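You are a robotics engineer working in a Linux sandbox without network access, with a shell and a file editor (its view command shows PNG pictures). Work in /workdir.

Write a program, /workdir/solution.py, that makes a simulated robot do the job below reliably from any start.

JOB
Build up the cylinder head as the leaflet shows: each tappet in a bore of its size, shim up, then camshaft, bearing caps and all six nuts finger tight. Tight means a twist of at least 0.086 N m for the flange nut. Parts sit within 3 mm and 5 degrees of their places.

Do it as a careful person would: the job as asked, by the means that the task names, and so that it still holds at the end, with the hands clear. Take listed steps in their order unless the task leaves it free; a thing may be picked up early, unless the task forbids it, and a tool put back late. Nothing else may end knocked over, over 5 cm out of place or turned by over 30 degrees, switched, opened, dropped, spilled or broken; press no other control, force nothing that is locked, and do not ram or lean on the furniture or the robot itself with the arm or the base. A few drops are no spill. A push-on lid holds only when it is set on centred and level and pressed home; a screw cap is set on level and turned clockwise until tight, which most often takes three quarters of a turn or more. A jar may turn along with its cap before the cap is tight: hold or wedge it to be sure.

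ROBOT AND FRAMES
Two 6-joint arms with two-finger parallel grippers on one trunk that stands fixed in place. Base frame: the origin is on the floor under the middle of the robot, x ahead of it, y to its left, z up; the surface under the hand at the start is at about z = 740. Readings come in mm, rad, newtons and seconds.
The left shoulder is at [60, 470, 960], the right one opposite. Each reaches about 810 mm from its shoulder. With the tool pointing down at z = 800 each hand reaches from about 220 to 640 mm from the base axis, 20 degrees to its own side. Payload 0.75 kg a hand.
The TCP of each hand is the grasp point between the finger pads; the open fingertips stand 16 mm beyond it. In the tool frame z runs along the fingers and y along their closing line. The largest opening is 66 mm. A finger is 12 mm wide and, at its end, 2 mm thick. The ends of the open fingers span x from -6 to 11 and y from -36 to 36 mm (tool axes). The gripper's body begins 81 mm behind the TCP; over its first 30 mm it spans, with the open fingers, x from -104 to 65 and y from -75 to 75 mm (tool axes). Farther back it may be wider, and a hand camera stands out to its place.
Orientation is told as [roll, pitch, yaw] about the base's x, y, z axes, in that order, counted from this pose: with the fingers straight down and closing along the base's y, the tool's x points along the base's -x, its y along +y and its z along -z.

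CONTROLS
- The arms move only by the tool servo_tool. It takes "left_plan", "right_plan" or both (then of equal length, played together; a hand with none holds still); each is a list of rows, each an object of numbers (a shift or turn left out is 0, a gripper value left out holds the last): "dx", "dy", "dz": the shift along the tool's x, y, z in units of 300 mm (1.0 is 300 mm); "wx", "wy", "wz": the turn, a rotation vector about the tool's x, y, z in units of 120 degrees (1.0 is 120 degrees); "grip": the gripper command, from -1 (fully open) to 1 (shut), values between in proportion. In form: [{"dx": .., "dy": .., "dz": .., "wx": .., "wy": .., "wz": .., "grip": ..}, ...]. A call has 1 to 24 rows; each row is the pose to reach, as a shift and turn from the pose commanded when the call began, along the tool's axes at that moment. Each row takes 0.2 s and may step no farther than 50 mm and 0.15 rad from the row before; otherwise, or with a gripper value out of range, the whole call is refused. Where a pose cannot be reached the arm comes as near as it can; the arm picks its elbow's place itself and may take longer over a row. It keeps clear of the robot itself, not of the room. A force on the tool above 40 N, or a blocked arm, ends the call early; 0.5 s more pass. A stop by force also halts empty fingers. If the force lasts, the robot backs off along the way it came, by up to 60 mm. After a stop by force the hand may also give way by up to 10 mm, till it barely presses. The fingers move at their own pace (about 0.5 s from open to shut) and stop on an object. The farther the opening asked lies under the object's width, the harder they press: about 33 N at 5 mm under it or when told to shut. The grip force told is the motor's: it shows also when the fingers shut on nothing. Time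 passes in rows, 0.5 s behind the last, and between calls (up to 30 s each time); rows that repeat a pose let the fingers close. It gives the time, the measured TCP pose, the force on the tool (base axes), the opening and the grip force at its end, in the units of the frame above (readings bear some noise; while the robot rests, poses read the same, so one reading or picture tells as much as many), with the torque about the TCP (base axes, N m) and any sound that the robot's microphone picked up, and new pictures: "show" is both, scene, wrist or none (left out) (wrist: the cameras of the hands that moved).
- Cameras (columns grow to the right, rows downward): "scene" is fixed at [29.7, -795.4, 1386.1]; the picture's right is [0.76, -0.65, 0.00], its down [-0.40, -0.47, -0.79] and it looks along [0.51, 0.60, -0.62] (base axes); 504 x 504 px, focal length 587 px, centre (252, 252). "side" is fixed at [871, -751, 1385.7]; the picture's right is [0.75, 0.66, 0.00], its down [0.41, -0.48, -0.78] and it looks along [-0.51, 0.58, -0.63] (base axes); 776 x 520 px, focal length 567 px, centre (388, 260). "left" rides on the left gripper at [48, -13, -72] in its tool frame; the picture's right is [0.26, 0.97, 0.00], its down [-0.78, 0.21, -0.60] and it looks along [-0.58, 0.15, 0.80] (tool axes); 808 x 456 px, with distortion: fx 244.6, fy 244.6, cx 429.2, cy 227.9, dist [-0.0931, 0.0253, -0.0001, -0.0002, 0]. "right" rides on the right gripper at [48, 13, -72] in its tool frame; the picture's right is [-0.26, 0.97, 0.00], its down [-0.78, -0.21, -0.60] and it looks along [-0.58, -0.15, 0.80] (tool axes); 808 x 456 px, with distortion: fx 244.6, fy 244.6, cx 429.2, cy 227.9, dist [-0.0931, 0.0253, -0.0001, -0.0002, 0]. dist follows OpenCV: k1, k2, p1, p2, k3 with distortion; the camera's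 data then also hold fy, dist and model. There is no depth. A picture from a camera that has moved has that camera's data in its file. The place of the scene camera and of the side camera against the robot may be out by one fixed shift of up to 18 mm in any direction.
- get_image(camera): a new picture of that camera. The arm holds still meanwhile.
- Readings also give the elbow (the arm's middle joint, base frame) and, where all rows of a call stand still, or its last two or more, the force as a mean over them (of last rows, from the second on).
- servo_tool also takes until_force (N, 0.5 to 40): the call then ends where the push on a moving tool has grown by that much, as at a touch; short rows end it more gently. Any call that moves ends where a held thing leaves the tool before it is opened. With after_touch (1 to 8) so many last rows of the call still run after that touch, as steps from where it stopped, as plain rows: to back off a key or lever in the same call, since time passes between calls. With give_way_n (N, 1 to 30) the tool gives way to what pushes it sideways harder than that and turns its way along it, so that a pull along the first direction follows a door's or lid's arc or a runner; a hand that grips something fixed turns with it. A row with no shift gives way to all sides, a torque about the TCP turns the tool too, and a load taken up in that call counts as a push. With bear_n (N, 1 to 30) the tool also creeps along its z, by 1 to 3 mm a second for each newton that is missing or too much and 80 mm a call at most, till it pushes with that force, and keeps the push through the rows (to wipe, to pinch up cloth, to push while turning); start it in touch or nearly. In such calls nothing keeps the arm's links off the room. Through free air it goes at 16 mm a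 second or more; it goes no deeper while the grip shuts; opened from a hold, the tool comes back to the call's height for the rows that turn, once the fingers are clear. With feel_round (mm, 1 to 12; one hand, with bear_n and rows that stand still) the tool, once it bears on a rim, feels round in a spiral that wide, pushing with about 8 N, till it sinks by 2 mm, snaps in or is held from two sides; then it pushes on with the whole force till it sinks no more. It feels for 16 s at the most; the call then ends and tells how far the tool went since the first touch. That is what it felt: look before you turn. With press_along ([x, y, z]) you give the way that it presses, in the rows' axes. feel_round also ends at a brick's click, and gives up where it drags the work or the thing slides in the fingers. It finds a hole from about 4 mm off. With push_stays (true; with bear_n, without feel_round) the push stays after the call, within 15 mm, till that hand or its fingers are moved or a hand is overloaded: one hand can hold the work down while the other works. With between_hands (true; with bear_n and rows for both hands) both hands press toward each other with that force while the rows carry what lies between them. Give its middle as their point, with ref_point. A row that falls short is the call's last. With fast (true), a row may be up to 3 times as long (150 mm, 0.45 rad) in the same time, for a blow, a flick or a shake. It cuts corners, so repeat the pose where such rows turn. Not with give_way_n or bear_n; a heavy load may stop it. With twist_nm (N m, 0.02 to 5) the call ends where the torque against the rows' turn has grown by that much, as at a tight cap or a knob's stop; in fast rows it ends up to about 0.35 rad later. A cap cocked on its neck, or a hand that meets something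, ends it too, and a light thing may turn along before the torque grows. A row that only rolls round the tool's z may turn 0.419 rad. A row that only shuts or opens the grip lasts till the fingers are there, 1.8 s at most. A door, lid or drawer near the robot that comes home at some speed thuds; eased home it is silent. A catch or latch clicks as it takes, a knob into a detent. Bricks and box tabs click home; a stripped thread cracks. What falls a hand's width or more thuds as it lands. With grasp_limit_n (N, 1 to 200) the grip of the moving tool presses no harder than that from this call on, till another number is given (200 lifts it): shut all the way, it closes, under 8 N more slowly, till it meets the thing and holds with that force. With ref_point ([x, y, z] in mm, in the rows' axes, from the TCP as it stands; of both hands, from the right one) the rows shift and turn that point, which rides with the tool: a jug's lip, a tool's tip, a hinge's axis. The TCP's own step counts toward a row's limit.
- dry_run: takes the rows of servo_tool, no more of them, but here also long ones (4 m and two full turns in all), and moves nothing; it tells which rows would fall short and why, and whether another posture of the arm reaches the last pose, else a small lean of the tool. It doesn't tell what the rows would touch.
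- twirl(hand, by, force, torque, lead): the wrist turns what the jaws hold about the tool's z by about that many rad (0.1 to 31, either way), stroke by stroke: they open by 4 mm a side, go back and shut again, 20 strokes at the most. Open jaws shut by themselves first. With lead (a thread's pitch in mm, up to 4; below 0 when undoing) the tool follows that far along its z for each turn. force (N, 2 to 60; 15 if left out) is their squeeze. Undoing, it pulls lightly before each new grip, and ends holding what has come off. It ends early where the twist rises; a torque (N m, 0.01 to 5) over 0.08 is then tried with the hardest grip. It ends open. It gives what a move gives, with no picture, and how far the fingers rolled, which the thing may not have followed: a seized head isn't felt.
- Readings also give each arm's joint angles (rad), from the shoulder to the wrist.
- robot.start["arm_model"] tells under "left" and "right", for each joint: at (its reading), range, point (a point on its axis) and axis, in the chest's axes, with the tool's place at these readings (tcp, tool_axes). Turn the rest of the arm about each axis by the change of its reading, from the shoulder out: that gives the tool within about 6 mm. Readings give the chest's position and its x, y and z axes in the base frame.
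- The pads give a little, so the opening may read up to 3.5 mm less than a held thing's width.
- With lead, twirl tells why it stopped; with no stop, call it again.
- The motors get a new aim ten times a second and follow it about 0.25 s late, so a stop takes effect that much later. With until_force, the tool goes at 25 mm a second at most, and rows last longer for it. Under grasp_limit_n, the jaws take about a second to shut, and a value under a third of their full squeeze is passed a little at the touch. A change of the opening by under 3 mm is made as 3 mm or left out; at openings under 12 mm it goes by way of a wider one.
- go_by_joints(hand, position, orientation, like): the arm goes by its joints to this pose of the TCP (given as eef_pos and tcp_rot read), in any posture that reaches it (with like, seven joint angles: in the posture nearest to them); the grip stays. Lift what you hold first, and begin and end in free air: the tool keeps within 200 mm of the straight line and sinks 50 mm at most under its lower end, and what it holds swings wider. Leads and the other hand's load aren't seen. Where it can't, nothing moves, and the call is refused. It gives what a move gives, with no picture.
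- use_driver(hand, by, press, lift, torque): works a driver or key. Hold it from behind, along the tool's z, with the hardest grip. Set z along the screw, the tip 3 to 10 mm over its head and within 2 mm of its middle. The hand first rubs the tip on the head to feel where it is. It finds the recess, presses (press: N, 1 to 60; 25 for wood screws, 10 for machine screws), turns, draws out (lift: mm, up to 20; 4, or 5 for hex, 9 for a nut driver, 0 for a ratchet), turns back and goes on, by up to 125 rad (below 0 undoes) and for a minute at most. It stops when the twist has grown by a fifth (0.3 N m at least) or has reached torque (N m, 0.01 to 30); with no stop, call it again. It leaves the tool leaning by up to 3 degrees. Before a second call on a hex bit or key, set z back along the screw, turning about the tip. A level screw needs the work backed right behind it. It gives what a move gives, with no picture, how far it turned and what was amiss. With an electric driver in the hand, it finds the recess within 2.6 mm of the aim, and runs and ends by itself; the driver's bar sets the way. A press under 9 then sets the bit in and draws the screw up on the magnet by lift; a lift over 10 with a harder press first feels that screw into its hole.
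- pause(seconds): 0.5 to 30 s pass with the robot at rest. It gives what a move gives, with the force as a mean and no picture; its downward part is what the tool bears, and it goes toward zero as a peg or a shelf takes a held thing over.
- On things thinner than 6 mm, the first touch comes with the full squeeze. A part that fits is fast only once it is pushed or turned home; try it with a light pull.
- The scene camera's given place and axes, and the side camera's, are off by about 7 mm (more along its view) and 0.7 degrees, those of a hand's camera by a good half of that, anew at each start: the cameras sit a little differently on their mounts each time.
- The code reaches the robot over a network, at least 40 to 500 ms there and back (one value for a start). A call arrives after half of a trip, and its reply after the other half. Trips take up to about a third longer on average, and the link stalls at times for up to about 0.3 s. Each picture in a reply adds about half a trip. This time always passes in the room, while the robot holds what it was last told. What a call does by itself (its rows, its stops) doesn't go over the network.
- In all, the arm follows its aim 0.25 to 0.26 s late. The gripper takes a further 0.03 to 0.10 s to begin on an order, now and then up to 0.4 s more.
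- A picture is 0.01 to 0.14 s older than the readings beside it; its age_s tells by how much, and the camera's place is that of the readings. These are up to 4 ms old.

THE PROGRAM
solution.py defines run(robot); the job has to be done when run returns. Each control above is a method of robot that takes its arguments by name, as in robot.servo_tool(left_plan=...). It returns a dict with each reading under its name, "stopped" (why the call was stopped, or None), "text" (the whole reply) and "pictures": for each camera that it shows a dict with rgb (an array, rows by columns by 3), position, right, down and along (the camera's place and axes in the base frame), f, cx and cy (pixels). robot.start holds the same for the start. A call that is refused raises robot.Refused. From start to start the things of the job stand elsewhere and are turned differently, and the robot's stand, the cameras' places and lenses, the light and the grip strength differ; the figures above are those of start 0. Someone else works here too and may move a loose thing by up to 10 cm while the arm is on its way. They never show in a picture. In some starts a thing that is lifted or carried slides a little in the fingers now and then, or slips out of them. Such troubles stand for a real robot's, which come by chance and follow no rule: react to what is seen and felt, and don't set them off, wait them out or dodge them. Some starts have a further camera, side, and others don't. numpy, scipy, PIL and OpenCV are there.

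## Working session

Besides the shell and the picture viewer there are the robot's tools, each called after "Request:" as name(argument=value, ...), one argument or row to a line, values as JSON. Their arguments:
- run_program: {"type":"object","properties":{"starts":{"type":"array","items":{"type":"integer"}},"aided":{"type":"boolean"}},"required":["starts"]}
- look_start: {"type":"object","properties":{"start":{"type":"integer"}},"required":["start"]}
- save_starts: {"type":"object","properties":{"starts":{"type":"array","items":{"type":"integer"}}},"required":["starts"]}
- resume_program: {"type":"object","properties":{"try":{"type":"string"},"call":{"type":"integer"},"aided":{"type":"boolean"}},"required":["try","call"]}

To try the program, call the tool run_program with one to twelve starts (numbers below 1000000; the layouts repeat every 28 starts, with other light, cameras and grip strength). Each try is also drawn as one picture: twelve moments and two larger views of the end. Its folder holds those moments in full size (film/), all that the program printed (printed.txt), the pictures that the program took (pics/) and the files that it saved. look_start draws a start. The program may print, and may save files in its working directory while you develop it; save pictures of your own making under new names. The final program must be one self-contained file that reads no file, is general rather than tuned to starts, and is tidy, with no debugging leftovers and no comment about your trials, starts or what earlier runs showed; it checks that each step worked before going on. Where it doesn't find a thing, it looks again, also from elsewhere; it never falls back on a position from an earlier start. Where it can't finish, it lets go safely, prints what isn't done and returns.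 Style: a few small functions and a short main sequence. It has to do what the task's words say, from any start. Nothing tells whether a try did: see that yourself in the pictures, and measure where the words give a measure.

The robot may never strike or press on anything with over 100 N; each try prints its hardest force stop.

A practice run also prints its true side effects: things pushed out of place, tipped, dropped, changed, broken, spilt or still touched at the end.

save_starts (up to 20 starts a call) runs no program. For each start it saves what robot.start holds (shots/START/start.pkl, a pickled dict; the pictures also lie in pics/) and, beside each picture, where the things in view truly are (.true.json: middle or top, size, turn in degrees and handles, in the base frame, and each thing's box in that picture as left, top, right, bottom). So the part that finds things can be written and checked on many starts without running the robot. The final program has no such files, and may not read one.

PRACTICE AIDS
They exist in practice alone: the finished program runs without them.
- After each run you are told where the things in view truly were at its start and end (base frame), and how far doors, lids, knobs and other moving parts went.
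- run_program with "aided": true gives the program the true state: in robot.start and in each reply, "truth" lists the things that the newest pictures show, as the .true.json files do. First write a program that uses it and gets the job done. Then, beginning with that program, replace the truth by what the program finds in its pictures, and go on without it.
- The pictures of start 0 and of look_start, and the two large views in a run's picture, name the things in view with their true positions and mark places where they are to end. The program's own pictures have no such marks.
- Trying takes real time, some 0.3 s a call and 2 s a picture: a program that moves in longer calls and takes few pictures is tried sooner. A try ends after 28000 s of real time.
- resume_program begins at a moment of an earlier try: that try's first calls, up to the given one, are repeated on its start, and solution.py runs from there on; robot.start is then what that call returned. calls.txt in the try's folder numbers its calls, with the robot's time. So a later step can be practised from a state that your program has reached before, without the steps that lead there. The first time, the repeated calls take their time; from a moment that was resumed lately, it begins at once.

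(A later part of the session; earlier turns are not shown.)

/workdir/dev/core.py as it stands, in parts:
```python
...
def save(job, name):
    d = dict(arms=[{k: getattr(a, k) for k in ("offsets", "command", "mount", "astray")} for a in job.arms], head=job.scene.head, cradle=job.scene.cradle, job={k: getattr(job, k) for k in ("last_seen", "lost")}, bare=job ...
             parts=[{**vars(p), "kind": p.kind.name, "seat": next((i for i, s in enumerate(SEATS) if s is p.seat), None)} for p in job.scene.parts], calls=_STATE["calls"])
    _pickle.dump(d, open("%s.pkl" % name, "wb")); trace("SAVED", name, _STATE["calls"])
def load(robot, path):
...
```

```bash
cd /workdir && cat src/4_arm.py
```

```text
# ---------------------------------------------------------------- arms

UPPER_ARM, FOREARM, HAND = np.array([59.55, 0.0, 300.0]), 300.0, 199.8
EASY_REACH, FULL_REACH = 585.0, 600.0
JOINT_AXES = (Z, Y, Y, Z, Y, Z)
LOWEST = np.array([-2.9, -1.7, 0.42, -2.9, 0.25, -2.9])
HIGHEST = np.array([2.9, 1.21, 3.0, 2.9, 2.1, 2.9])
ARM_WEIGHTS, SHOULDER_LIFTS = np.array([8.5, 8.0, 3.9]), 12.2
GIVE, FRICTION = np.array([[0, 3.46, 1.75, 13, 6, 0], [2.7, 13.3, 6.7, 2.5, 3.2, 4]]) / 1000
OFFSET_SPREAD = np.array([1.5, 0.6, 0.8, 3.0, 1.5, 2.5]) * DEG


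def links(shoulder, angles):
    """The frames of the six joints, and last that of the tool."""
    frames = [shift(shoulder)]
    for angle, axis, arm in zip(angles, JOINT_AXES, (0, 0, UPPER_ARM, 0, FOREARM * Z, 0)):
        frames.append(frames[-1] @ shift(arm) @ turn(angle * axis))
    return frames[1:] + [frames[-1] @ shift(HAND * Z)]


def joint_rates(shoulder, angles, point):
    """How the tool turns and how its point shifts with each joint."""
    frames = links(shoulder, angles)
    axes = np.array([frame[:3, :3] @ axis for frame, axis in zip(frames, JOINT_AXES)])
    return np.c_[axes, np.cross(axes, [point - frame[:3, 3] for frame in frames[:6]])].T


def joint_angles(shoulder, tool):
    """The joint angles for one tool pose or many; the elbow comes out straight where it is out of reach."""
    wrist = tool[..., :3, 3] - HAND * tool[..., :3, 2] - shoulder
    upper, crank = length(UPPER_ARM), np.arctan2(UPPER_ARM[0], UPPER_ARM[2])
    bend = np.arccos(np.clip((length(wrist) ** 2 - upper ** 2 - FOREARM ** 2) / (2 * upper * FOREARM), -1, 1))
    waist = np.arctan2(wrist[..., 1], wrist[..., 0])
    lift = (np.arctan2(length(wrist[..., :2]), wrist[..., 2])
            - np.arctan2(FOREARM * np.sin(bend), upper + FOREARM * np.cos(bend)) - crank)
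    forearm = Rotation.from_euler("ZY", np.stack([waist, lift + bend + crank], -1))
    rest = forearm.inv().as_matrix() @ tool[..., :3, :3]
    return np.stack([waist, lift, bend + crank, np.arctan2(rest[..., 1, 2], rest[..., 0, 2]), lean(rest),
                     np.arctan2(rest[..., 2, 1], -rest[..., 2, 0])], -1)


def camera_pose(picture):
    axes = np.transpose([picture["right"], picture["down"], picture["along"]])
    return pose(Rotation.from_matrix(axes).as_matrix(), picture["position"])


class Arm:
    """One arm. Its poses are true ones: the readings, corrected by the joints' learnt offsets."""

    def __init__(self, robot, side):
        self.robot, self.side = robot, side
        self.way = 1 if side == "left" else -1
        self.shoulder = np.array([60.0, 470.0 * self.way, 960.0])
        self.offsets, self.weight = np.zeros(6), 0.0
        self.load = self.hold = self.grasp = None
        self.handiest = np.array([400, 400 * self.way, BENCH + 2])
        self.parking = shift([330, 430 * self.way, 1030]) @ pointing(0, 20 * DEG)
        self.read(robot.start)
        self.command, self.astray = self.reading, False
        self.mount = inverse(self.reading) @ camera_pose(robot.start["pictures"][side])

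    def read(self, reply):
        rotation = Rotation.from_euler("xyz", reply[self.side + "_tcp_rot"]).as_matrix()
        self.reading = pose(rotation, reply[self.side + "_eef_pos"]) @ DOWN
        self.motors = joint_angles(self.shoulder, self.reading)
        self.opening = reply[self.side + "_grip_width"]
        self.reply = reply
        if self.load:
            self.load.frame = self.tool @ inverse(self.grasp)

    def order(self, control, **arguments):
        try:
            self.read(control(**arguments))
        except self.robot.Refused as refusal:
            raise Trouble(refusal) from None

    @property
    def tool(self):
        return links(self.shoulder, self.motors + self.offsets)[-1]

    def motors_for(self, tool):
        return joint_angles(self.shoulder, tool) - self.offsets

    def room(self, tool):
        """How far the joints stay from their limits in this pose; below zero it is out of reach."""
        motors = self.motors_for(tool)
        return np.minimum(motors - LOWEST, HIGHEST - motors).min(-1)

    def drawn_in(self, tool, reach=FULL_REACH):
        """The pose, brought as much nearer to the shoulder as the wrist needs to be within that reach."""
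        wrist = tool[:3, 3] - HAND * tool[:3, 2] - self.shoulder
        excess = length(wrist[:2]) - np.sqrt(reach ** 2 - wrist[2] ** 2)
        return shift(-max(excess, 0) * unit(wrist * [1, 1, 0])) @ tool

    def torques(self, motors):
        """The N m that the weights at elbow, wrist and hand put on the joints."""
        frames, torques = links(self.shoulder, motors), np.zeros(6)
        for index, weight in zip((2, 4, 6), ARM_WEIGHTS + [0, 0, self.weight]):
            torques[:index] -= weight * joint_rates(self.shoulder, motors, frames[index][:3, 3])[5, :index] / 1000
        return torques

    def leads(self, motors):
        """By how much the joints' commands have to lead them: to bear arm and load, and to overcome friction."""
        sag = -GIVE * self.torques(motors)
        return sag, FRICTION + 0.303 * np.abs(sag)

    def spared(self, path):
        """The path as the arm can go it: where the shoulder is too weak to rise, the elbow lifts the hand outward."""
        result = [self.motors]
        for motors in path:
            if motors[1] < result[-1][1] and self.torques(motors)[1] > SHOULDER_LIFTS:
                *_, wrist, tool = links(self.shoulder, motors)
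                forearm = (wrist - links(self.shoulder, [motors[0], *result[-1][1:]])[2])[:3, 3]
                outward = np.sqrt(FOREARM ** 2 - forearm[2] ** 2) - length(forearm[:2])
                motors = joint_angles(self.shoulder, shift(outward * unit(forearm * [1, 1, 0])) @ tool)
            result.append(motors)
        return np.array(result[1:])

    def send(self, commands, openings=None):
        """Plays a row for each commanded pose, and more rows where a step is too long."""
        plan, last = [], self.command
        for command, opening in zip(commands, openings or itertools.repeat(None)):
            step = to_six(inverse(last) @ command)
            count = 1 + int(max(length(step[:3]) / 0.145, length(step[3:]) / 48))
            plan += [(last @ from_six(step * (index + 1) / count), opening) for index in range(count)]
            last = command
        while plan:
            rows = []
            for frame, opening in plan[:24]:
                step = to_six(inverse(self.command) @ frame) / np.repeat([120 * DEG, 300], 3)
                rows.append(dict(zip(("wx", "wy", "wz", "dx", "dy", "dz"), step.tolist())))
                if opening is not None:
                    rows[-1]["grip"] = float(np.clip(1 - opening / 33, -1, 1))
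            self.order(self.robot.servo_tool, **{self.side + "_plan": rows})
            self.command, plan = frame, plan[24:]
            trace("send", self.side, len(rows), "at", self.tool[:3, 3].round(1), "e", ((joint_angles(self.shoulder, self.command) - self.motors) * 1000).round(), "q", (self.motors * 1000).round(), "w", self.opening, "F", self.reply[self.side + "_wrist_force"], self.reply["stopped"] or "", level=2) #D
            if self.reply["stopped"]:
                self.command, self.astray = self.reading, True
                raise Trouble(self.reply["stopped"])

    def follow(self, path, openings=None):
        """Runs through motor angles; each command leads its joint by what gravity and friction take."""
        if np.any(path < LOWEST - 0.4) or np.any(path > HIGHEST + 0.4):
            raise Trouble("the way is out of reach")
        path = np.clip(self.spared(path), LOWEST - 0.08, HIGHEST + [0.08, 0, 0.08, 0.08, 0.08, 0.08])
        commands, way = [], 0
        for motors, step in zip(path, np.diff([self.motors, *path], axis=0)):
            way = np.clip(step / 0.001, -1, 1) if step.any() else way
            sag, friction = self.leads(motors)
            commands.append(links(self.shoulder, motors + sag + way * friction)[-1])
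        self.send(commands, openings)

    def arc(self, start, end):
        """The motor angles on the way from one pose to another when all joints turn evenly."""
        start, end = self.motors_for(start), self.motors_for(end)
        count = 1 + int(max(np.abs(end - start) / [0.07, 0.02 if self.weight else 0.07, 0.1, 0.12, 0.12, 0.13]))
        return np.linspace(start, end, count + 1)[1:]

    def line(self, start, end, pace):
        """The motor angles on the straight way from one pose to another, so many mm apart."""
        step = to_six(inverse(start) @ end)
        count = 1 + int(max(length(step[3:]), 200 * length(step[:3])) / pace)
        parts = np.linspace(0, 1, count + 1)[1:]
        return self.motors_for(np.array([self.drawn_in(start @ from_six(step * part)) for part in parts]))

    def swing(self, tool):
        self.follow(self.arc(self.tool, tool))

    def slide(self, tool, pace=6.0):
        self.follow(self.line(self.tool, tool, pace))

    def jump(self, tool):
        """Goes to a pose by the robot's own means, after which the commanded pose is known."""
        motors, = self.spared([self.motors_for(tool)])
        target = links(self.shoulder, motors + self.leads(motors)[0])[-1]
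        angles = Rotation.from_matrix((target @ DOWN)[:3, :3]).as_euler("xyz")
        like = np.insert(motors * np.where([1, 0, 0, 1, 0, 1], -self.way, 1), 2, 0)
        self.order(self.robot.go_by_joints, hand=self.side, position=target[:3, 3].tolist(),
                   orientation=angles.tolist(), like=like.tolist())
        self.astray = bool(self.reply["stopped"])
        self.command = self.reading if self.astray else target

    def grip(self, opening, rows=1):
        self.send([self.command] * rows, [opening] * rows)

    def let_go(self, opening):
        """Stops pressing and bearing, then opens the fingers."""
        self.load, self.weight = None, 0.0
        self.follow(np.array([self.motors] * 4), [None, None, opening, opening])

    @property
    def strain(self):
        """By how much the joints trail their commands beyond what gravity and friction explain."""
        sag, friction = self.leads(self.motors)
        lag = joint_angles(self.shoulder, self.command) - self.motors - sag
        return lag - np.clip(lag, -friction, friction)

    def miss(self, tool, point):
        """How the tool has to turn, and how a point of it has to shift, to get to this pose."""
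        return np.r_[to_six(tool @ inverse(self.tool))[:3], carried(tool, point) - carried(self.tool, point)]

    def nudge(self, miss, point):
        """Makes up a small miss; the turn counts for little, so that the sticky shoulder never has to rise."""
        weights = np.repeat([40, 1], 3)
        rates = weights[:, None] * joint_rates(self.shoulder, self.motors + self.offsets, carried(self.tool, point))
        for _ in range(2):
            step = np.linalg.solve(rates.T @ rates + 35 ** 2 * np.eye(6), rates.T @ (weights * miss))
            rates[:, 1] *= step[1] > 0
        sag, friction = self.leads(self.motors)
        friction += np.maximum(self.strain * np.sign(step), 0) / [2, 1, 2, 2, 2, 2]
        self.send([links(self.shoulder, self.motors + step + sag + np.clip(step / 0.0005, -1, 1) * friction)[-1]] * 2)

    def centre(self, tool, point, within):
        """Brings a point of the tool to where it lies in this pose, or over it."""
        for _ in range(5):
            miss = self.miss(tool, point)
            trace("centre", -miss[3:], level=1) #D
            if length(miss[3:5]) < within and miss[5] < 1.5:
                break
            self.nudge(np.r_[np.clip(miss[:5], -9, 9), np.clip(miss[5], -2, 5)], point)

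    def lower(self, tool, point, guided=0.0):
        """Lowers the tool to this pose or till it rests on something; it hardly steers once a guide has taken over."""
        for _ in range(15 + int(guided)):
            miss = self.miss(tool, point)
            trace("lower", -miss[3:], "strain", self.strain[1] * 1000, level=1) #D
            height, inside = -miss[5], guided + miss[5] > min(3.5, 0.45 * guided)
            if height < 0.8 or self.strain[1] > 0.013 + 0.0015 * self.weight:
                break
            step = min(height, 2 if guided and not inside else 5)
            self.nudge(np.r_[np.clip(miss[:5], -2, 2) * (not inside or length(miss[3:5]) > 3), -step], point)

    def stroke(self, nut, hold, start, end):
        """The motor angles while the hand turns clockwise about a nut, from one angle to another."""
        angles = np.linspace(start, end, 2 + int(abs(end - start) / 0.135))[1:]
        return self.motors_for(np.array([nut @ turn(-angle * Z) @ hold for angle in angles]))

    def ratchet(self, nut, hold, feeling):
        """Opens, goes back, shuts and turns a nut by a sixth; when feeling, tells whether it stayed put."""
        back = [*self.stroke(nut, hold, SIXTH, SIXTH)] * 2 + [*self.stroke(nut, hold, SIXTH, 0)]
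        ahead = back[-1:] * 2 + ([] if feeling else [*self.stroke(nut, hold, 0, SIXTH)])
        self.follow(np.array(back + ahead), [None, 24] + [None] * (len(back) - 1) + [0] + [None] * len(ahead))
        narrowest = self.opening
        for start in np.arange(3 * feeling) * SIXTH / 3:
            self.follow(self.stroke(nut, hold, start, start + SIXTH / 3))
            narrowest = min(narrowest, self.opening)
            trace("fine", self.opening, self.reply[self.side + "_moment"], level=1) #D
            if self.opening > narrowest + 0.7:
                return True
        return False

    def bearing(self, point):
        return np.arctan2(*(point - self.shoulder)[1::-1])

    def vantage(self, target, distance, tilt=25 * DEG, swerve=0.0, spin=0.0):
        """A pose that shows the target from that far, or from as near as the arm reaches."""
        for lower in np.arange(0, 1, 0.05):
            tool = pointing(self.bearing(target) + swerve, tilt - lower) @ turn(spin * Z)
            tool = shift(target - carried(tool, self.mount[:3, 3] + distance * unit(Z - 0.3 * X))) @ tool
            tool = self.drawn_in(tool, EASY_REACH)
            if self.room(tool) > 0.05:
                return tool
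        raise Trouble("no place to look from")

    def view(self):
        picture = self.robot.get_image(camera=self.side)["pictures"][self.side]
        return View(picture, self.tool @ self.mount, [(finger_shape(self.opening), self.tool)])

    def find_mount(self):
        """Learns how the camera sits on the hand from the outlines of the fingers."""
        sights = []
        for opening in (30, 66):
            self.grip(opening, 2)
            view = self.view()
            view.camera, view.blinds = self.mount, []
            sights.append((view, finger_shape(self.opening)))
        match = best(fit(sights, shift(offset), [0.01, 0.01, 0.01, 4, 4, 4], (16, 8, 4, 2, 2))
                     for offset in 4 * np.r_[np.eye(3), -np.eye(3)])
        trace("mount", self.side, to_six(match.frame), match[:2]) #D
        self.mount = inverse(match.frame) @ self.mount


class Gauge:
    """Finds the head's place and the offsets of both arms' joints from all sights of the head."""

    def __init__(self, arms, head):
        self.arms, self.head, self.sights = arms, head, []

    def add(self, arm, seen):
        self.sights.append((arm, arm.motors, inverse(arm.tool) @ seen))
        for _ in range(3 if len(self.sights) < 12 else 1):
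            self.refine()

    def refine(self):
        stiffness = 1 / np.r_[OFFSET_SPREAD, OFFSET_SPREAD, 1, 300, 300, 3] ** 2
        matrix = np.diag(stiffness)
        pull = -stiffness * np.r_[self.arms[0].offsets, self.arms[1].offsets, 0, 0, 0, self.head[2, 3] - DECK]
        for arm, motors, seen in self.sights:
            tool = links(arm.shoulder, motors + arm.offsets)[-1]
            point, error = tool[:3, 3], self.head @ inverse(tool @ seen)
            miss = np.r_[to_six(error)[:3], carried(error, point) - point]
            rates, first = np.zeros((6, 16)), 6 * self.arms.index(arm)
            rates[:, first:first + 6] = joint_rates(arm.shoulder, motors + arm.offsets, point)
            rates[:, 12] = -np.r_[Z, np.cross(Z, point - self.head[:3, 3])]
            rates[3:, 13:] = -np.eye(3)
            weights = 1 / (np.repeat([0.15 * DEG, 0.5], 3) * max(1, length(seen[:3, 3]) / 150)) ** 2
            if len(self.sights) > 8:
                weights /= 1 + miss ** 2 @ weights / 30
            matrix += rates.T * weights @ rates
            pull += rates.T * weights @ miss
        step = np.linalg.solve(matrix, pull)
        for arm, change in zip(self.arms, (step[:6], step[6:12])):
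            arm.offsets = arm.offsets + change
        self.head = upright(self.head[:3, 3] + step[13:], heading(self.head) + step[12])
```

View /workdir/runs/041_start151/film.png

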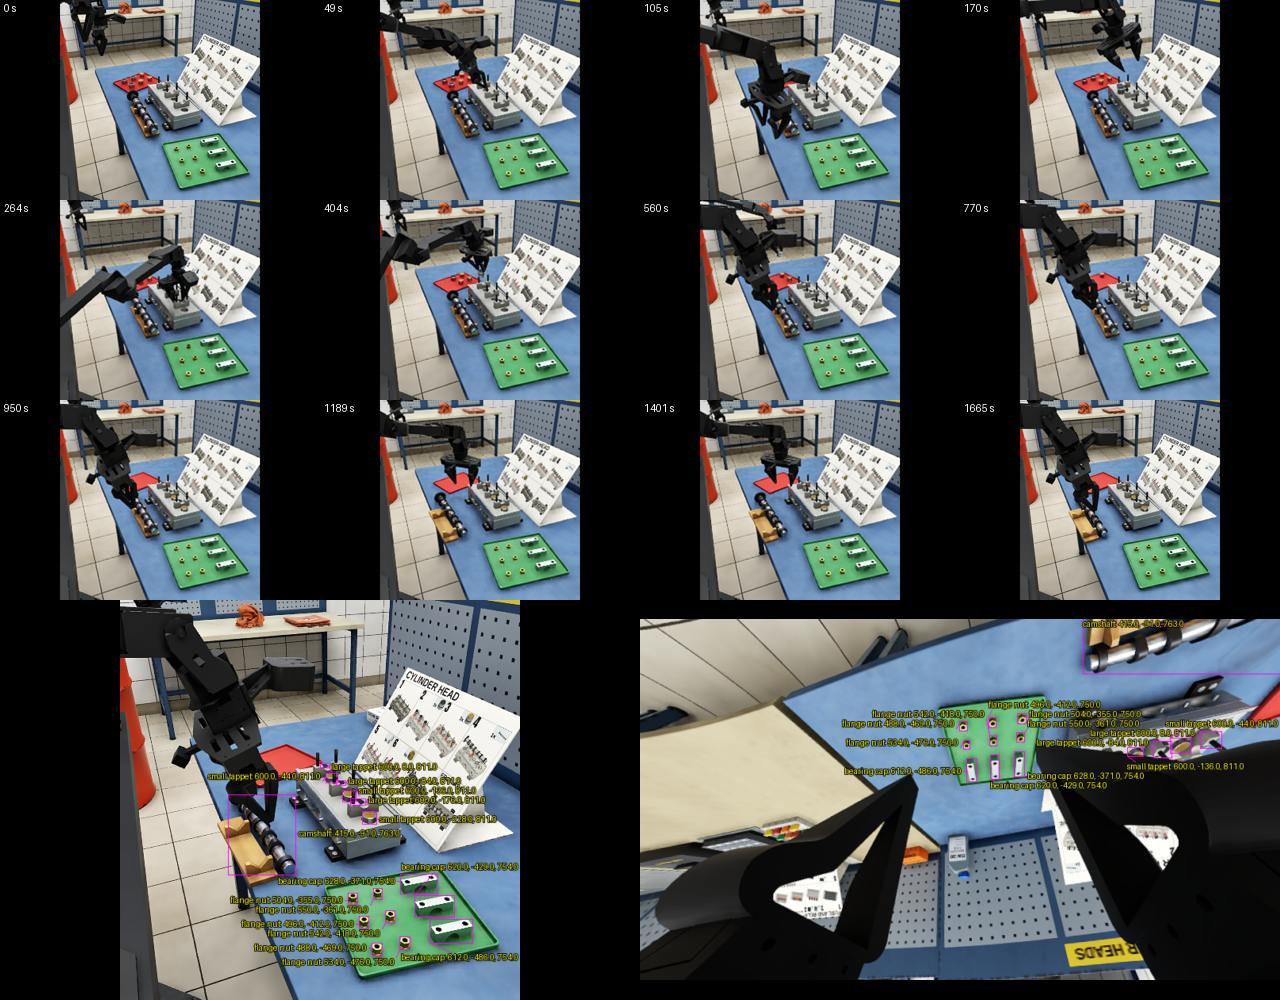

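```bash
cd /workdir && cat > tmp/a.py <<'EOF'
from PIL import Image
import glob
fs=sorted(glob.glob('/workdir/runs/041_start151/film/*.png'))
sel=[0,5,6,7,8,9]
W=Image.new('RGB',(3*500,2*500))
for k,i in enumerate(sel):
    im=Image.open(fs[i]).convert('RGB')
    s=im.size[0]/504
    W.paste(im.crop((int(70*s),int(150*s),int(320*s),int(400*s))).resize((500,500),Image.LANCZOS),((k%3)*500,(k//3)*500))
W.save('/workdir/tmp/z.png')
EOF
python3 tmp/a.py; ls runs/041_start151/pics | grep png | tr '\n' ' '; awk '{printf "%s:%s%s ", $1, $2, substr($4,1,2)}' runs/041_start151/calls.txt | cut -c 4000-9000
```

```text
000_left.png 000_right.png 000_scene.png 000_side.png 003_left.png 006_left.png 009_right.png 012_right.png 014_left.png 017_left.png 019_left.png 022_left.png 024_left.png 027_left.png 031_right.png 033_right.png 036_right.png 038_right.png 041_right.png 044_right.png 048_left.png 052_right.png 055_right.png 057_right.png 061_left.png 065_right.png 072_left.png 075_left.png 080_left.png 083_left.png 089_left.png 091_left.png 097_left.png 109_right.png 113_right.png 116_right.png 119_right.png 124_right.png 126_right.png 132_right.png 142_right.png 145_right.png 153_right.png 157_right.png 170_right.png 183_right.png 189_right.png 192_right.png 195_right.png 198_right.png 204_left.png 207_left.png 211_left.png 214_left.png 218_left.png 221_left.png 238_left.png 248_right.png 251_right.png 258_right.png 261_right.png 266_right.png 268_right.png 274_right.png 280_right.png 284_right.png 289_right.png 296_right.png 303_left.png 306_left.png 309_left.png 312_left.png 317_left.png 319_left.png 322_left.png 333_left.png 335_left.png 336_left.png 345_left.png 347_left.png 349_left.png 363_left.png 367_left.png 373_left.png 376_left.png 379_left.png 382_left.png 387_left.png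 389_left.png 405_left.png 416_right.png 419_right.png 422_right.png 426_right.png 432_right.png 434_right.png 436_right.png 445_right.png 448_right.png 454_left.png 457_left.png 460_left.png 463_left.png 471_left.png 474_left.png 476_left.png 480_left.png 483_left.png 486_left.png 489_left.png 494_left.png 496_left.png 499_left.png 507_left.png 510_left.png 514_left.png 517_left.png 520_left.png 522_left.png 526_left.png 533_left.png 537_left.png 540_left.png 544_left.png 548_left.png 552_left.png 554_left.png 561_left.png 572_right.png 575_right.png 581_right.png 590_right.png 595_right.png 602_right.png 605_right.png 611_right.png 614_right.png 618_right.png 620_right.png 621_right.png 628_right.png 631_right.png 638_left.png 641_left.png 645_left.png 648_left.png 652_left.png 654_left.png 665_left.png 675_right.png 678_right.png 687_right.png 690_right.png 694_right.png 696_right.png 697_right.png 705_right.png 709_right.png 715_right.png 718_right.png 722_right.png 726_right.png 733_right.png 736_right.png 738_right.png 740_right.png 743_right.png 745_right.png 747_right.png 750_right.png 752_right.png 754_right.png 757_right.png 759_right.png 761_right.png 764_right.png 766_right.png 768_right.png 770_right.png 773_right.png 775_right.png 778_right.png 780_right.png 782_right.png 784_right.png se 348:571.6se 349:572.8se 350:573.9se 351:575.1se 352:576.3se 353:577.6se 354:578.8se 355:580.0se 356:581.2se 357:582.4se 358:583.6se 359:584.8se 360:585.9se 361:586.2ge 362:588.3se 363:590.3se 364:592.2se 365:593.2se 366:598.2se 367:603.9se 368:608.6se 369:610.3se 370:611.3go 371:611.6ge 372:613.0se 373:615.0se 374:615.2ge 375:616.7se 376:617.8se 377:618.1ge 378:619.9se 379:621.8se 380:622.1ge 381:625.0se 382:630.6se 383:636.2se 384:640.5se 385:643.3se 386:643.6ge 387:645.8se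 388:646.0ge 389:647.5se 390:647.8ge 391:649.3se 392:650.5se 393:651.7se 394:652.8se 395:654.0se 396:655.2se 397:656.4se 398:656.7ge 399:658.8se 400:660.8se 401:661.0ge 402:666.7se 403:668.1se 404:672.1se 405:676.8se 406:677.8go 407:678.1ge 408:679.5se 409:681.5se 410:681.7ge 411:683.1se 412:684.3se 413:684.5ge 414:686.4se 415:688.4se 416:688.6ge 417:691.4se 418:693.2se 419:694.2go 420:695.2go 421:697.6se 422:699.0se 423:699.2ge 424:702.9se 425:703.9se 426:704.1ge 427:709.1se 428:709.4ge 429:711.3se 430:715.3se 431:716.3go 432:716.6ge 433:718.0se 434:720.2se 435:720.4ge 436:721.8se 437:723.0se 438:723.2ge 439:725.2se 440:727.1se 441:727.4ge 442:729.0se 443:731.6se 444:733.0se 445:733.3ge 446:735.1se 447:735.4ge 448:736.9se 449:738.0se 450:738.3ge 451:740.4se 452:742.3se 453:744.0se 454:745.1se 455:749.5se 456:750.5se 457:751.5go 458:751.8ge 459:753.2se 460:755.2se 461:755.5ge 462:756.9se 463:758.1se 464:759.3se 465:759.6ge 466:761.4se 467:763.4se 468:763.6ge 469:769.5se 470:769.8ge 471:771.6se 472:771.9ge 473:773.3se 474:774.5se 475:775.7se 476:775.9ge 477:778.0se 478:780.0se 479:781.6se 480:786.1se 481:787.5se 482:788.7se 483:789.0ge 484:795.1se 485:797.7se 486:798.7go 487:799.0ge 488:800.3se 489:802.3se 490:802.6ge 491:804.0se 492:805.2se 493:806.4se 494:806.6ge 495:808.5se 496:810.5se 497:810.8ge 498:814.1se 499:817.1se 500:819.5se 501:819.8ge 502:821.7se 503:821.9ge 504:823.5se 505:824.6se 506:825.8se 507:827.2se 508:828.4se 509:829.6se 510:829.8ge 511:831.9se 512:833.9se 513:835.7se 514:836.9se 515:842.1se 516:847.7se 517:852.5se 518:854.2se 519:855.2go 520:855.4ge 521:856.8se 522:858.6se 523:858.9ge 524:860.2se 525:861.4se 526:862.6se 527:863.8se 528:865.0se 529:865.2ge 530:867.0se 531:869.6se 532:870.6go 533:872.8se 534:874.1go 535:879.9se 536:880.9se 537:882.3se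 538:882.5ge 539:888.1se 540:890.1se 541:891.3se 542:892.3se 543:892.5ge 544:897.0se 545:898.2se 546:899.5se 547:901.0se 548:902.1go 549:902.4ge 550:903.8se 551:906.0se 552:906.2ge 553:907.6se 554:908.8se 555:910.0se 556:911.2se 557:912.4se 558:912.6ge 559:914.4se 560:916.4se 561:916.6ge 562:918.8se 563:921.0se 564:923.2se 565:923.4ge 566:925.6se 567:925.8ge 568:926.4ge 569:927.9se 570:929.1se 571:930.3se 572:931.5se 573:932.6se 574:933.8se 575:934.1ge 576:936.2se 577:938.2se 578:938.4ge 579:943.6se 580:945.2se 581:950.2se 582:955.2se 583:956.2go 584:956.4ge 585:957.8se 586:959.8se 587:960.1ge 588:961.5se 589:962.7se 590:963.9se 591:964.1ge 592:966.0se 593:968.1se 594:968.4ge 595:972.1se 596:976.9se 597:979.7se 598:980.0ge 599:982.1se 600:982.3ge 601:983.8se 602:985.0se 603:986.2se 604:987.4se 605:988.6se 606:989.8se 607:990.9se 608:992.1se 609:993.3se 610:994.5se 611:994.7ge 612:996.8se 613:998.8se 614:1000.3se 615:1001.5se 616:1006.8se 617:1011.4se 618:1012.7se 619:1013.7go 620:1014.0ge 621:1015.4se 622:1017.4se 623:1017.6ge 624:1019.0se 625:1020.2se 626:1021.5se 627:1022.6se 628:1023.8se 629:1025.0se 630:1026.2se 631:1027.4se 632:1027.7ge 633:1029.4se 634:1031.4se 635:1031.6ge 636:1033.6se 637:1035.6se 638:1037.4se 639:1037.7ge 640:1039.6se 641:1039.9ge 642:1040.5ge 643:1042.0se 644:1043.2se 645:1044.4se 646:1045.7se 647:1046.9se 648:1048.0se 649:1049.2se 650:1049.5ge 651:1051.6se 652:1053.6se 653:1053.9ge 654:1057.3se 655:1058.9se 656:1062.1se 657:1064.7se 658:1065.7go 659:1065.9ge 660:1068.2se 661:1070.4se 662:1070.7ge 663:1072.5se 664:1073.6se 665:1074.8se 666:1075.0ge 667:1077.4se 668:1078.3se 669:1080.3se 670:1080.8ge 671:1083.7se 672:1084.6go 673:1086.4se 674:1087.4go 675:1089.6se 676:1091.0se 677:1091.3ge 678:1116.8se 679:1117.1ge 680:1144.0se 681:1144.2ge 682:1165.0se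 683:1165.3ge 684:1188.7se 685:1189.0ge 686:1214.9se 687:1215.2ge 688:1240.0se 689:1240.2ge 690:1262.0se 691:1262.3ge 692:1285.7se 693:1286.0ge 694:1307.8se 695:1308.0ge 696:1330.3se 697:1330.6ge 698:1351.6se 699:1351.9ge 700:1377.1se 701:1377.3ge 702:1400.8se 703:1401.1ge 704:1424.2se 705:1424.5ge 706:1451.8se 707:1452.1ge 708:1474.4se 709:1474.7ge 710:1497.3se 711:1497.6ge 712:1526.0se 713:1526.3ge 714:1555.1se 715:1555.4ge 716:1579.4se 717:1579.7ge 718:1606.2se 719:1606.5ge 720:1633.8se 721:1634.1ge 722:1660.4se 723:1661.4se 724:1665.2se 
```

View /workdir/tmp/z.png

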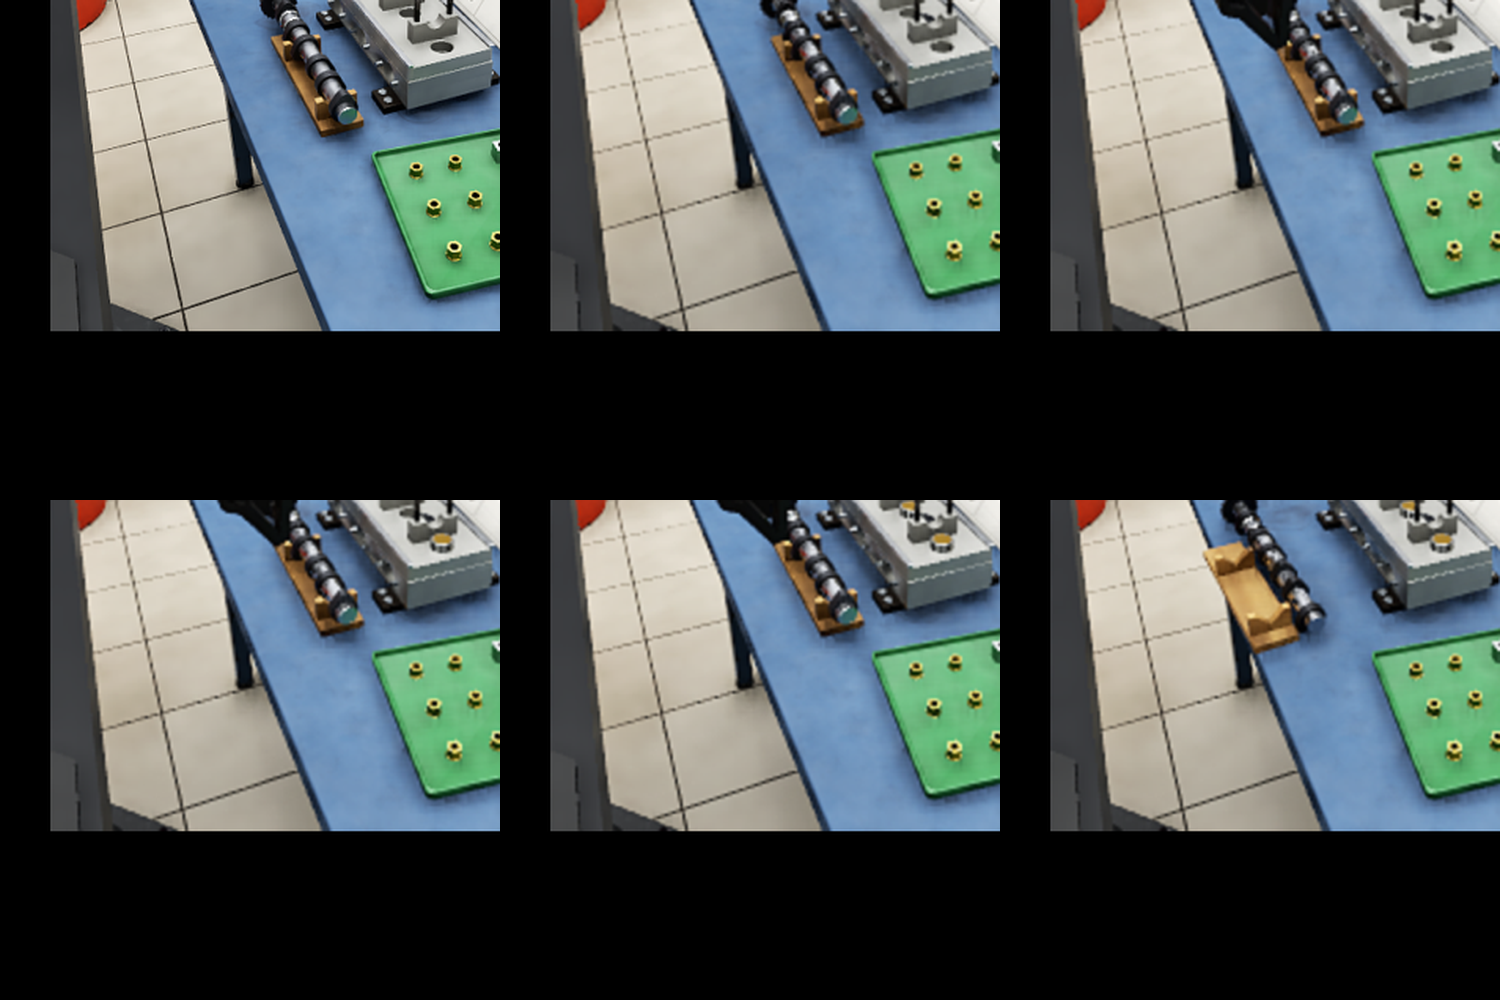

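```bash
cd /workdir && cat > tmp/a.py <<'EOF'
from PIL import Image, ImageDraw
import json
names=['709_right','715_right','718_right','722_right','726_right','733_right']
W=Image.new('RGB',(2*808,3*456))
for k,n in enumerate(names):
    im=Image.open(f'/workdir/runs/041_start151/pics/{n}.png').convert('RGB')
    try:
        j=json.load(open(f'/workdir/runs/041_start151/pics/{n}.json')); print(n,j.get('position'),j.get('along'))
    except Exception as e: print(e)
    ImageDraw.Draw(im).text((5,5),n,fill=(255,255,0))
    W.paste(im,((k%2)*808,(k//2)*456))
W.save('/workdir/tmp/z.png')
EOF
python3 tmp/a.py
```

```text
709_right [546.4, -102.9, 918.8] [0.59, 0.7172, -0.3708]
715_right [408.1, -171.7, 883.8] [0.3257, 0.7822, -0.5312]
718_right [418.0, -168.2, 849.9] [0.3381, 0.7871, -0.516]
722_right [419.3, -169.1, 839.2] [0.3383, 0.7827, -0.5224]
726_right [439.8, -150.8, 877.7] [0.3406, 0.7807, -0.5239]
733_right [411.1, -155.9, 981.3] [0.6417, 0.3955, -0.6572]
```

View /workdir/tmp/z.png

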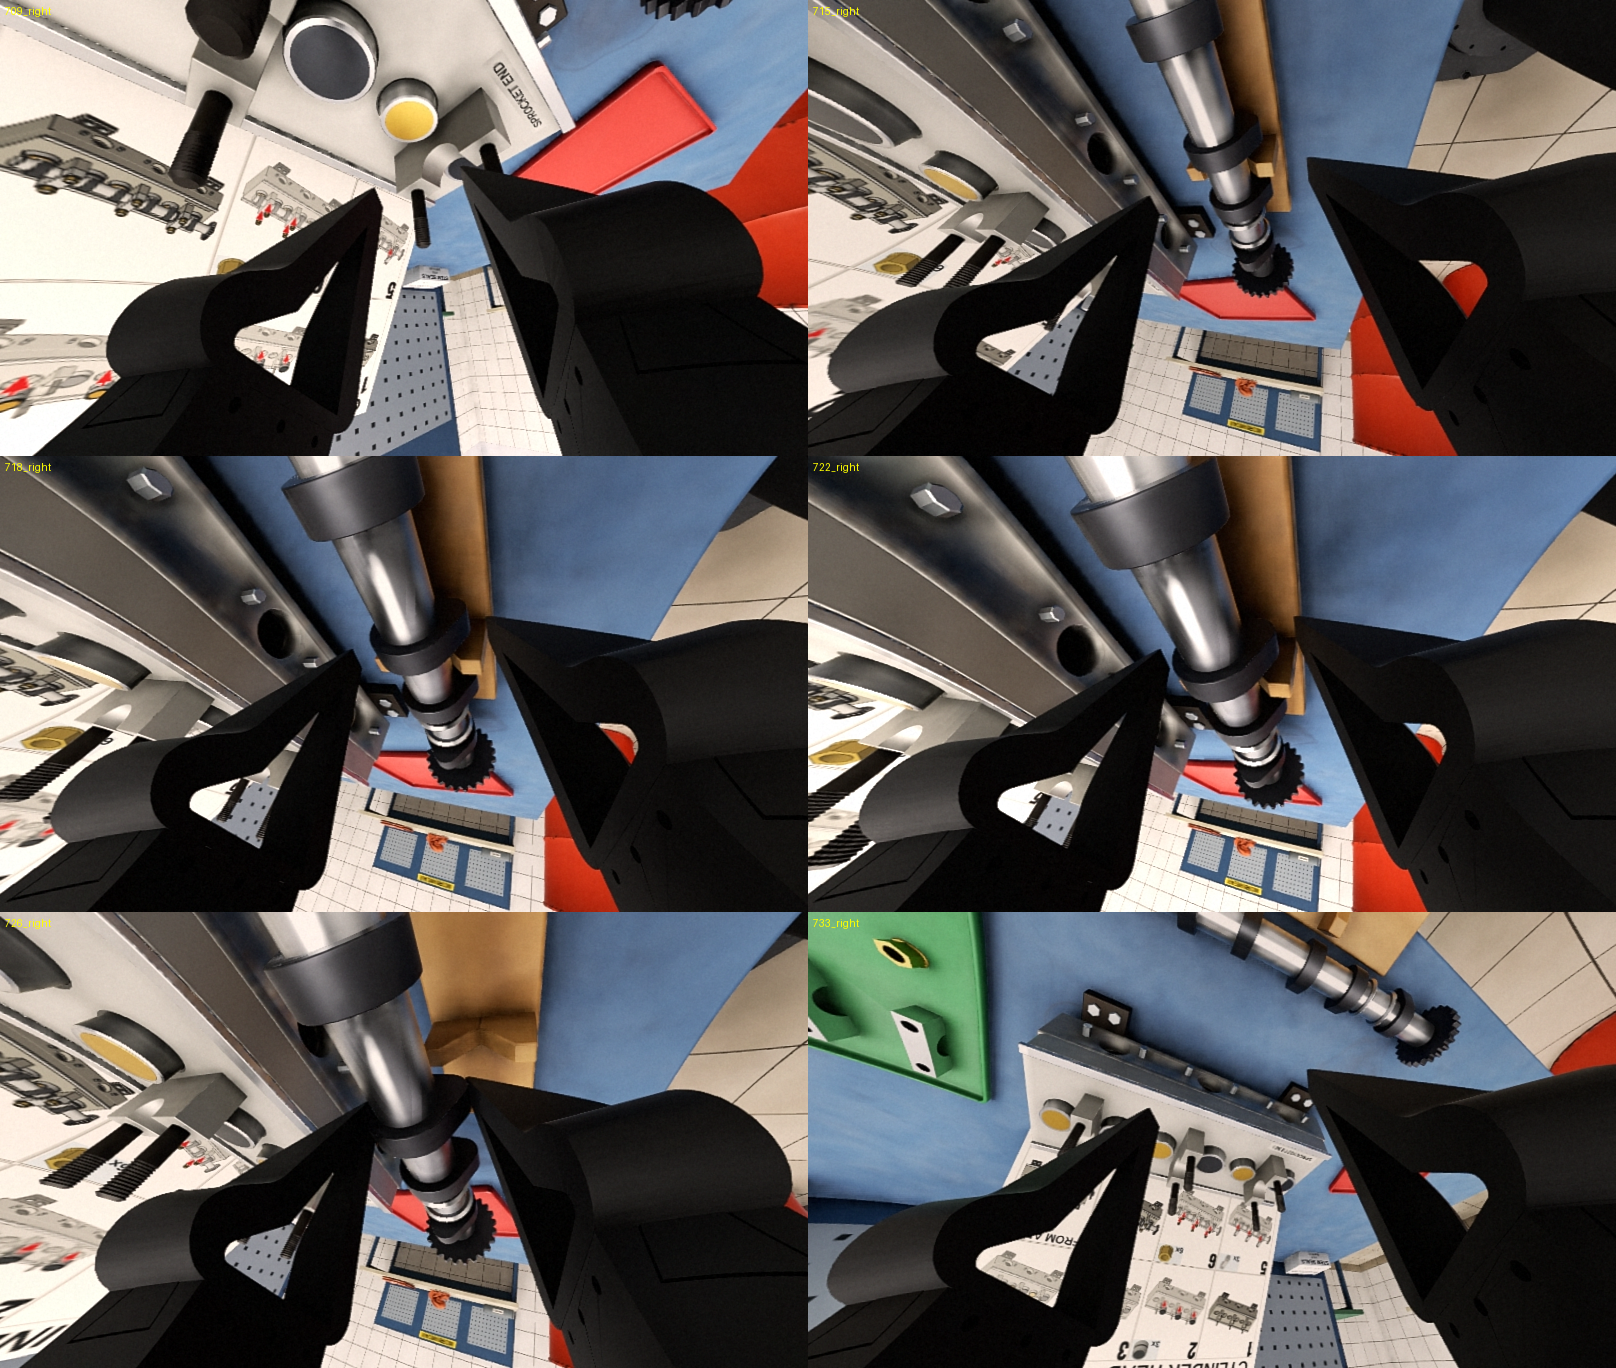

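```bash
cd /workdir && cat > tmp/a.py <<'EOF'
from PIL import Image, ImageDraw
names=['048_left','072_left','736_right','784_right']
W=Image.new('RGB',(2*808,2*456))
for k,n in enumerate(names):
    im=Image.open(f'/workdir/runs/041_start151/pics/{n}.png').convert('RGB')
    ImageDraw.Draw(im).text((5,5),n,fill=(255,255,0))
    W.paste(im,((k%2)*808,(k//2)*456))
W.save('/workdir/tmp/z.png')
EOF
python3 tmp/a.py; cat dev/p1.py; echo ------; cat dev/p9.py; echo -----; cat dev/res.sh; echo ----; cat dev/off.py; echo ----; cat dev/y3.py; echo ---; cat dev/y2.py
```

```text
from core import *
import os,pickle,sys,time,core
lay=pickle.load(open('/workdir/tmp/layouts2.pkl','rb'))
class FA(Arm):
    def __init__(s,side):
        s.side=side;s.way=1 if side=='left' else -1;s.shoulder=np.array([60.,470*s.way,960]);s.offsets=np.zeros(6);s.load=None;s.weight=0;s.handiest=np.array([400,400*s.way,742.])
def scene(s,dx=0):
    H,th=lay[s];H=upright([H[0,3]+dx,H[1,3],DECK],90*DEG if H.shape!=(4,4) else heading(H))
    S=Scene([FA('left'),FA('right')],H)
    for t in th:
        k=KIND[t['name']]
        if k is CAMSHAFT:
            F=upright(t['centre'],np.radians(t['yaw']+180))@shift(-20.2*X)@turn(np.radians({1:126,4:-33}.get(s,0))*X)
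            S.cradle=upright([*F[:2,3],PLATE],heading(F)) if t['centre'][2]>775 else upright([H[0,3]-167,H[1,3]-10,PLATE],90*DEG)
        else: F=upright([*t['centre'][:2],744],np.radians(t['yaw']))
        S.parts.append(Part(k,F));S.first_places.append((k,F))
    return S
def route(S,part,seat):
    txt=''
    try:
        for k in range(5):
            c,arm,h,stops=S.plan(part,seat);p=S.choose_stop(arm,part,h,[Stop(part.frame,0,0)]).frame@h.tool
            st=S.choose_stop(arm,part,h,stops);q=st.frame@h.tool
            txt+='%s%d'%(arm.side[0],tilt_of(h))
            if part.fallen or seat.kind is CAMSHAFT: txt+='[%d,%d]'%tuple(round(180-np.degrees(lean(f))) for f in(p,q))
            e=S.effort(arm,np.array([p,q]),h.width,part).max()
            if e>.6: txt+='(%.1f)'%e
            l=np.degrees(lean(st.frame));txt+='/%d'%round(l) if l>1 else ''
            if st.guided: break
            part.frame=st.frame;txt+='d' if part.frame[2,3]>800 else 'c' if abs(part.frame[2,3]-751)<1 else 't'
    except Trouble: txt+='XXX'
    return txt
if __name__=='__main__':
  for s in map(int,sys.argv[1:]):
    S=scene(s);o=[];t0=time.time()
    for seat in SEATS[:int(os.environ.get('N',16))]:
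        w=(S.head@seat.frame)[:3,3]
        part=min((p for p in S.parts if p.kind is seat.kind and not p.seat),key=lambda p:length(p.middle-w))
        txt=route(S,part,seat)
        part.frame=S.head@seat.frame;part.seat=seat
        if seat.kind is NUT:
            part.frame=raised(part.frame,7.5)
            try: a,h,az=S.plan_strokes(part);txt+='%s%d'%(a.side[0].upper(),tilt_of(h))
            except Trouble: txt+='YYY'
            part.frame=raised(part.frame,-7.5)
        o.append(txt)
    print(s,S.head[:2,3].round(),' '.join(o),'%.0fs'%(time.time()-t0),flush=True)
------
from p1 import *
for s in map(int,sys.argv[1:]) if sys.argv[1:] else range(28):
    S=scene(s);part=next(p for p in S.parts if p.kind is CAMSHAFT);seat=SEATS[6];o=''
    S.parts=[p for p in S.parts if p.kind not in(LARGE,SMALL)]+[Part(x.kind,S.head@x.frame) for x in SEATS[:6]]
    if s in(1,4): S.cradle=None
    for k in range(5):
        c,arm,h,stops=S.plan(part,seat);p=part.frame@h.tool
        st=S.choose_stop(arm,part,h,stops);q=st.frame@h.tool;arm.weight=13;a,b=arm.motors_for(p),arm.motors_for(q)
        o+=' | %s c%.1f q2 %.2f>%.2f T%.0f>%.0f hand %d>%d roll %d%s'%(arm.side[0],c,a[1],b[1],arm.torques(a)[1],arm.torques(b)[1],*(180-np.degrees(lean(f)) for f in(p,q)),np.degrees(to_six(inverse(S.head)@st.frame)[0]),'' if st.guided else ' relay');arm.weight=0
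        part.frame=raised(st.frame,-1.5*bool(st.guided))
        if st.guided and lean(st.frame)<.02: break
    print(s,o,flush=True)
-----
# sh res.sh FOLDER STATE first last most calls [extra.py]
cat > /workdir/dev/y4.py <<F
_STATE.update(most=$5,last=$6)
def run(robot):
    robot=Spy(robot);job=load(robot,'/workdir/runs/$1/$2.pkl')
    try:
        for i in range($3,$4):
            job.persist(15,job.fill,SEATS[i]);save(job,'seat%d'%i)
    except (Trouble,SystemExit) as t: trace('END',t)
F
[ -n "$7" ] && cat /workdir/dev/$7 >> /workdir/dev/y4.py
sh /workdir/dev/go.sh y4.py; grep "SAVED $2 " /workdir/runs/$1/trace.txt
----
from p1 import *
def state(folder,name):
    d=pickle.load(open('/workdir/runs/%s/%s.pkl'%(folder,name),'rb'))
    S=Scene([FA('left'),FA('right')],d['head']);S.cradle=d['cradle'];S.first_places=[(KIND[k],f) for k,f in d['firsts']];S.bare_spots.update(d['bare'] if type(d.get('bare')) is dict else {})
    for a,v in zip(S.arms,d['arms']): a.offsets=v['offsets']
    for v in d['parts']:
        p=Part(KIND[v['kind']],v['frame']);vars(p).update({**v,'kind':p.kind,'seat':None if v['seat'] is None else SEATS[v['seat']]});S.parts.append(p)
    return S
----
_STATE.update(most=5,last=330)
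def run(robot):
    robot=Spy(robot);job=Job(robot);job.calibrate()
    for kind in (CAMSHAFT,CAP,NUT): job.search(kind,4)
    for seat in SEATS[:6]:
        p=Part(seat.kind,job.scene.head@seat.frame);p.seat=seat;job.scene.parts.append(p)
    save(job,'seat5')
    job.persist(5,job.fill,SEATS[6])
    trace('END')
---
_STATE.update(most=18,last=1900)
```

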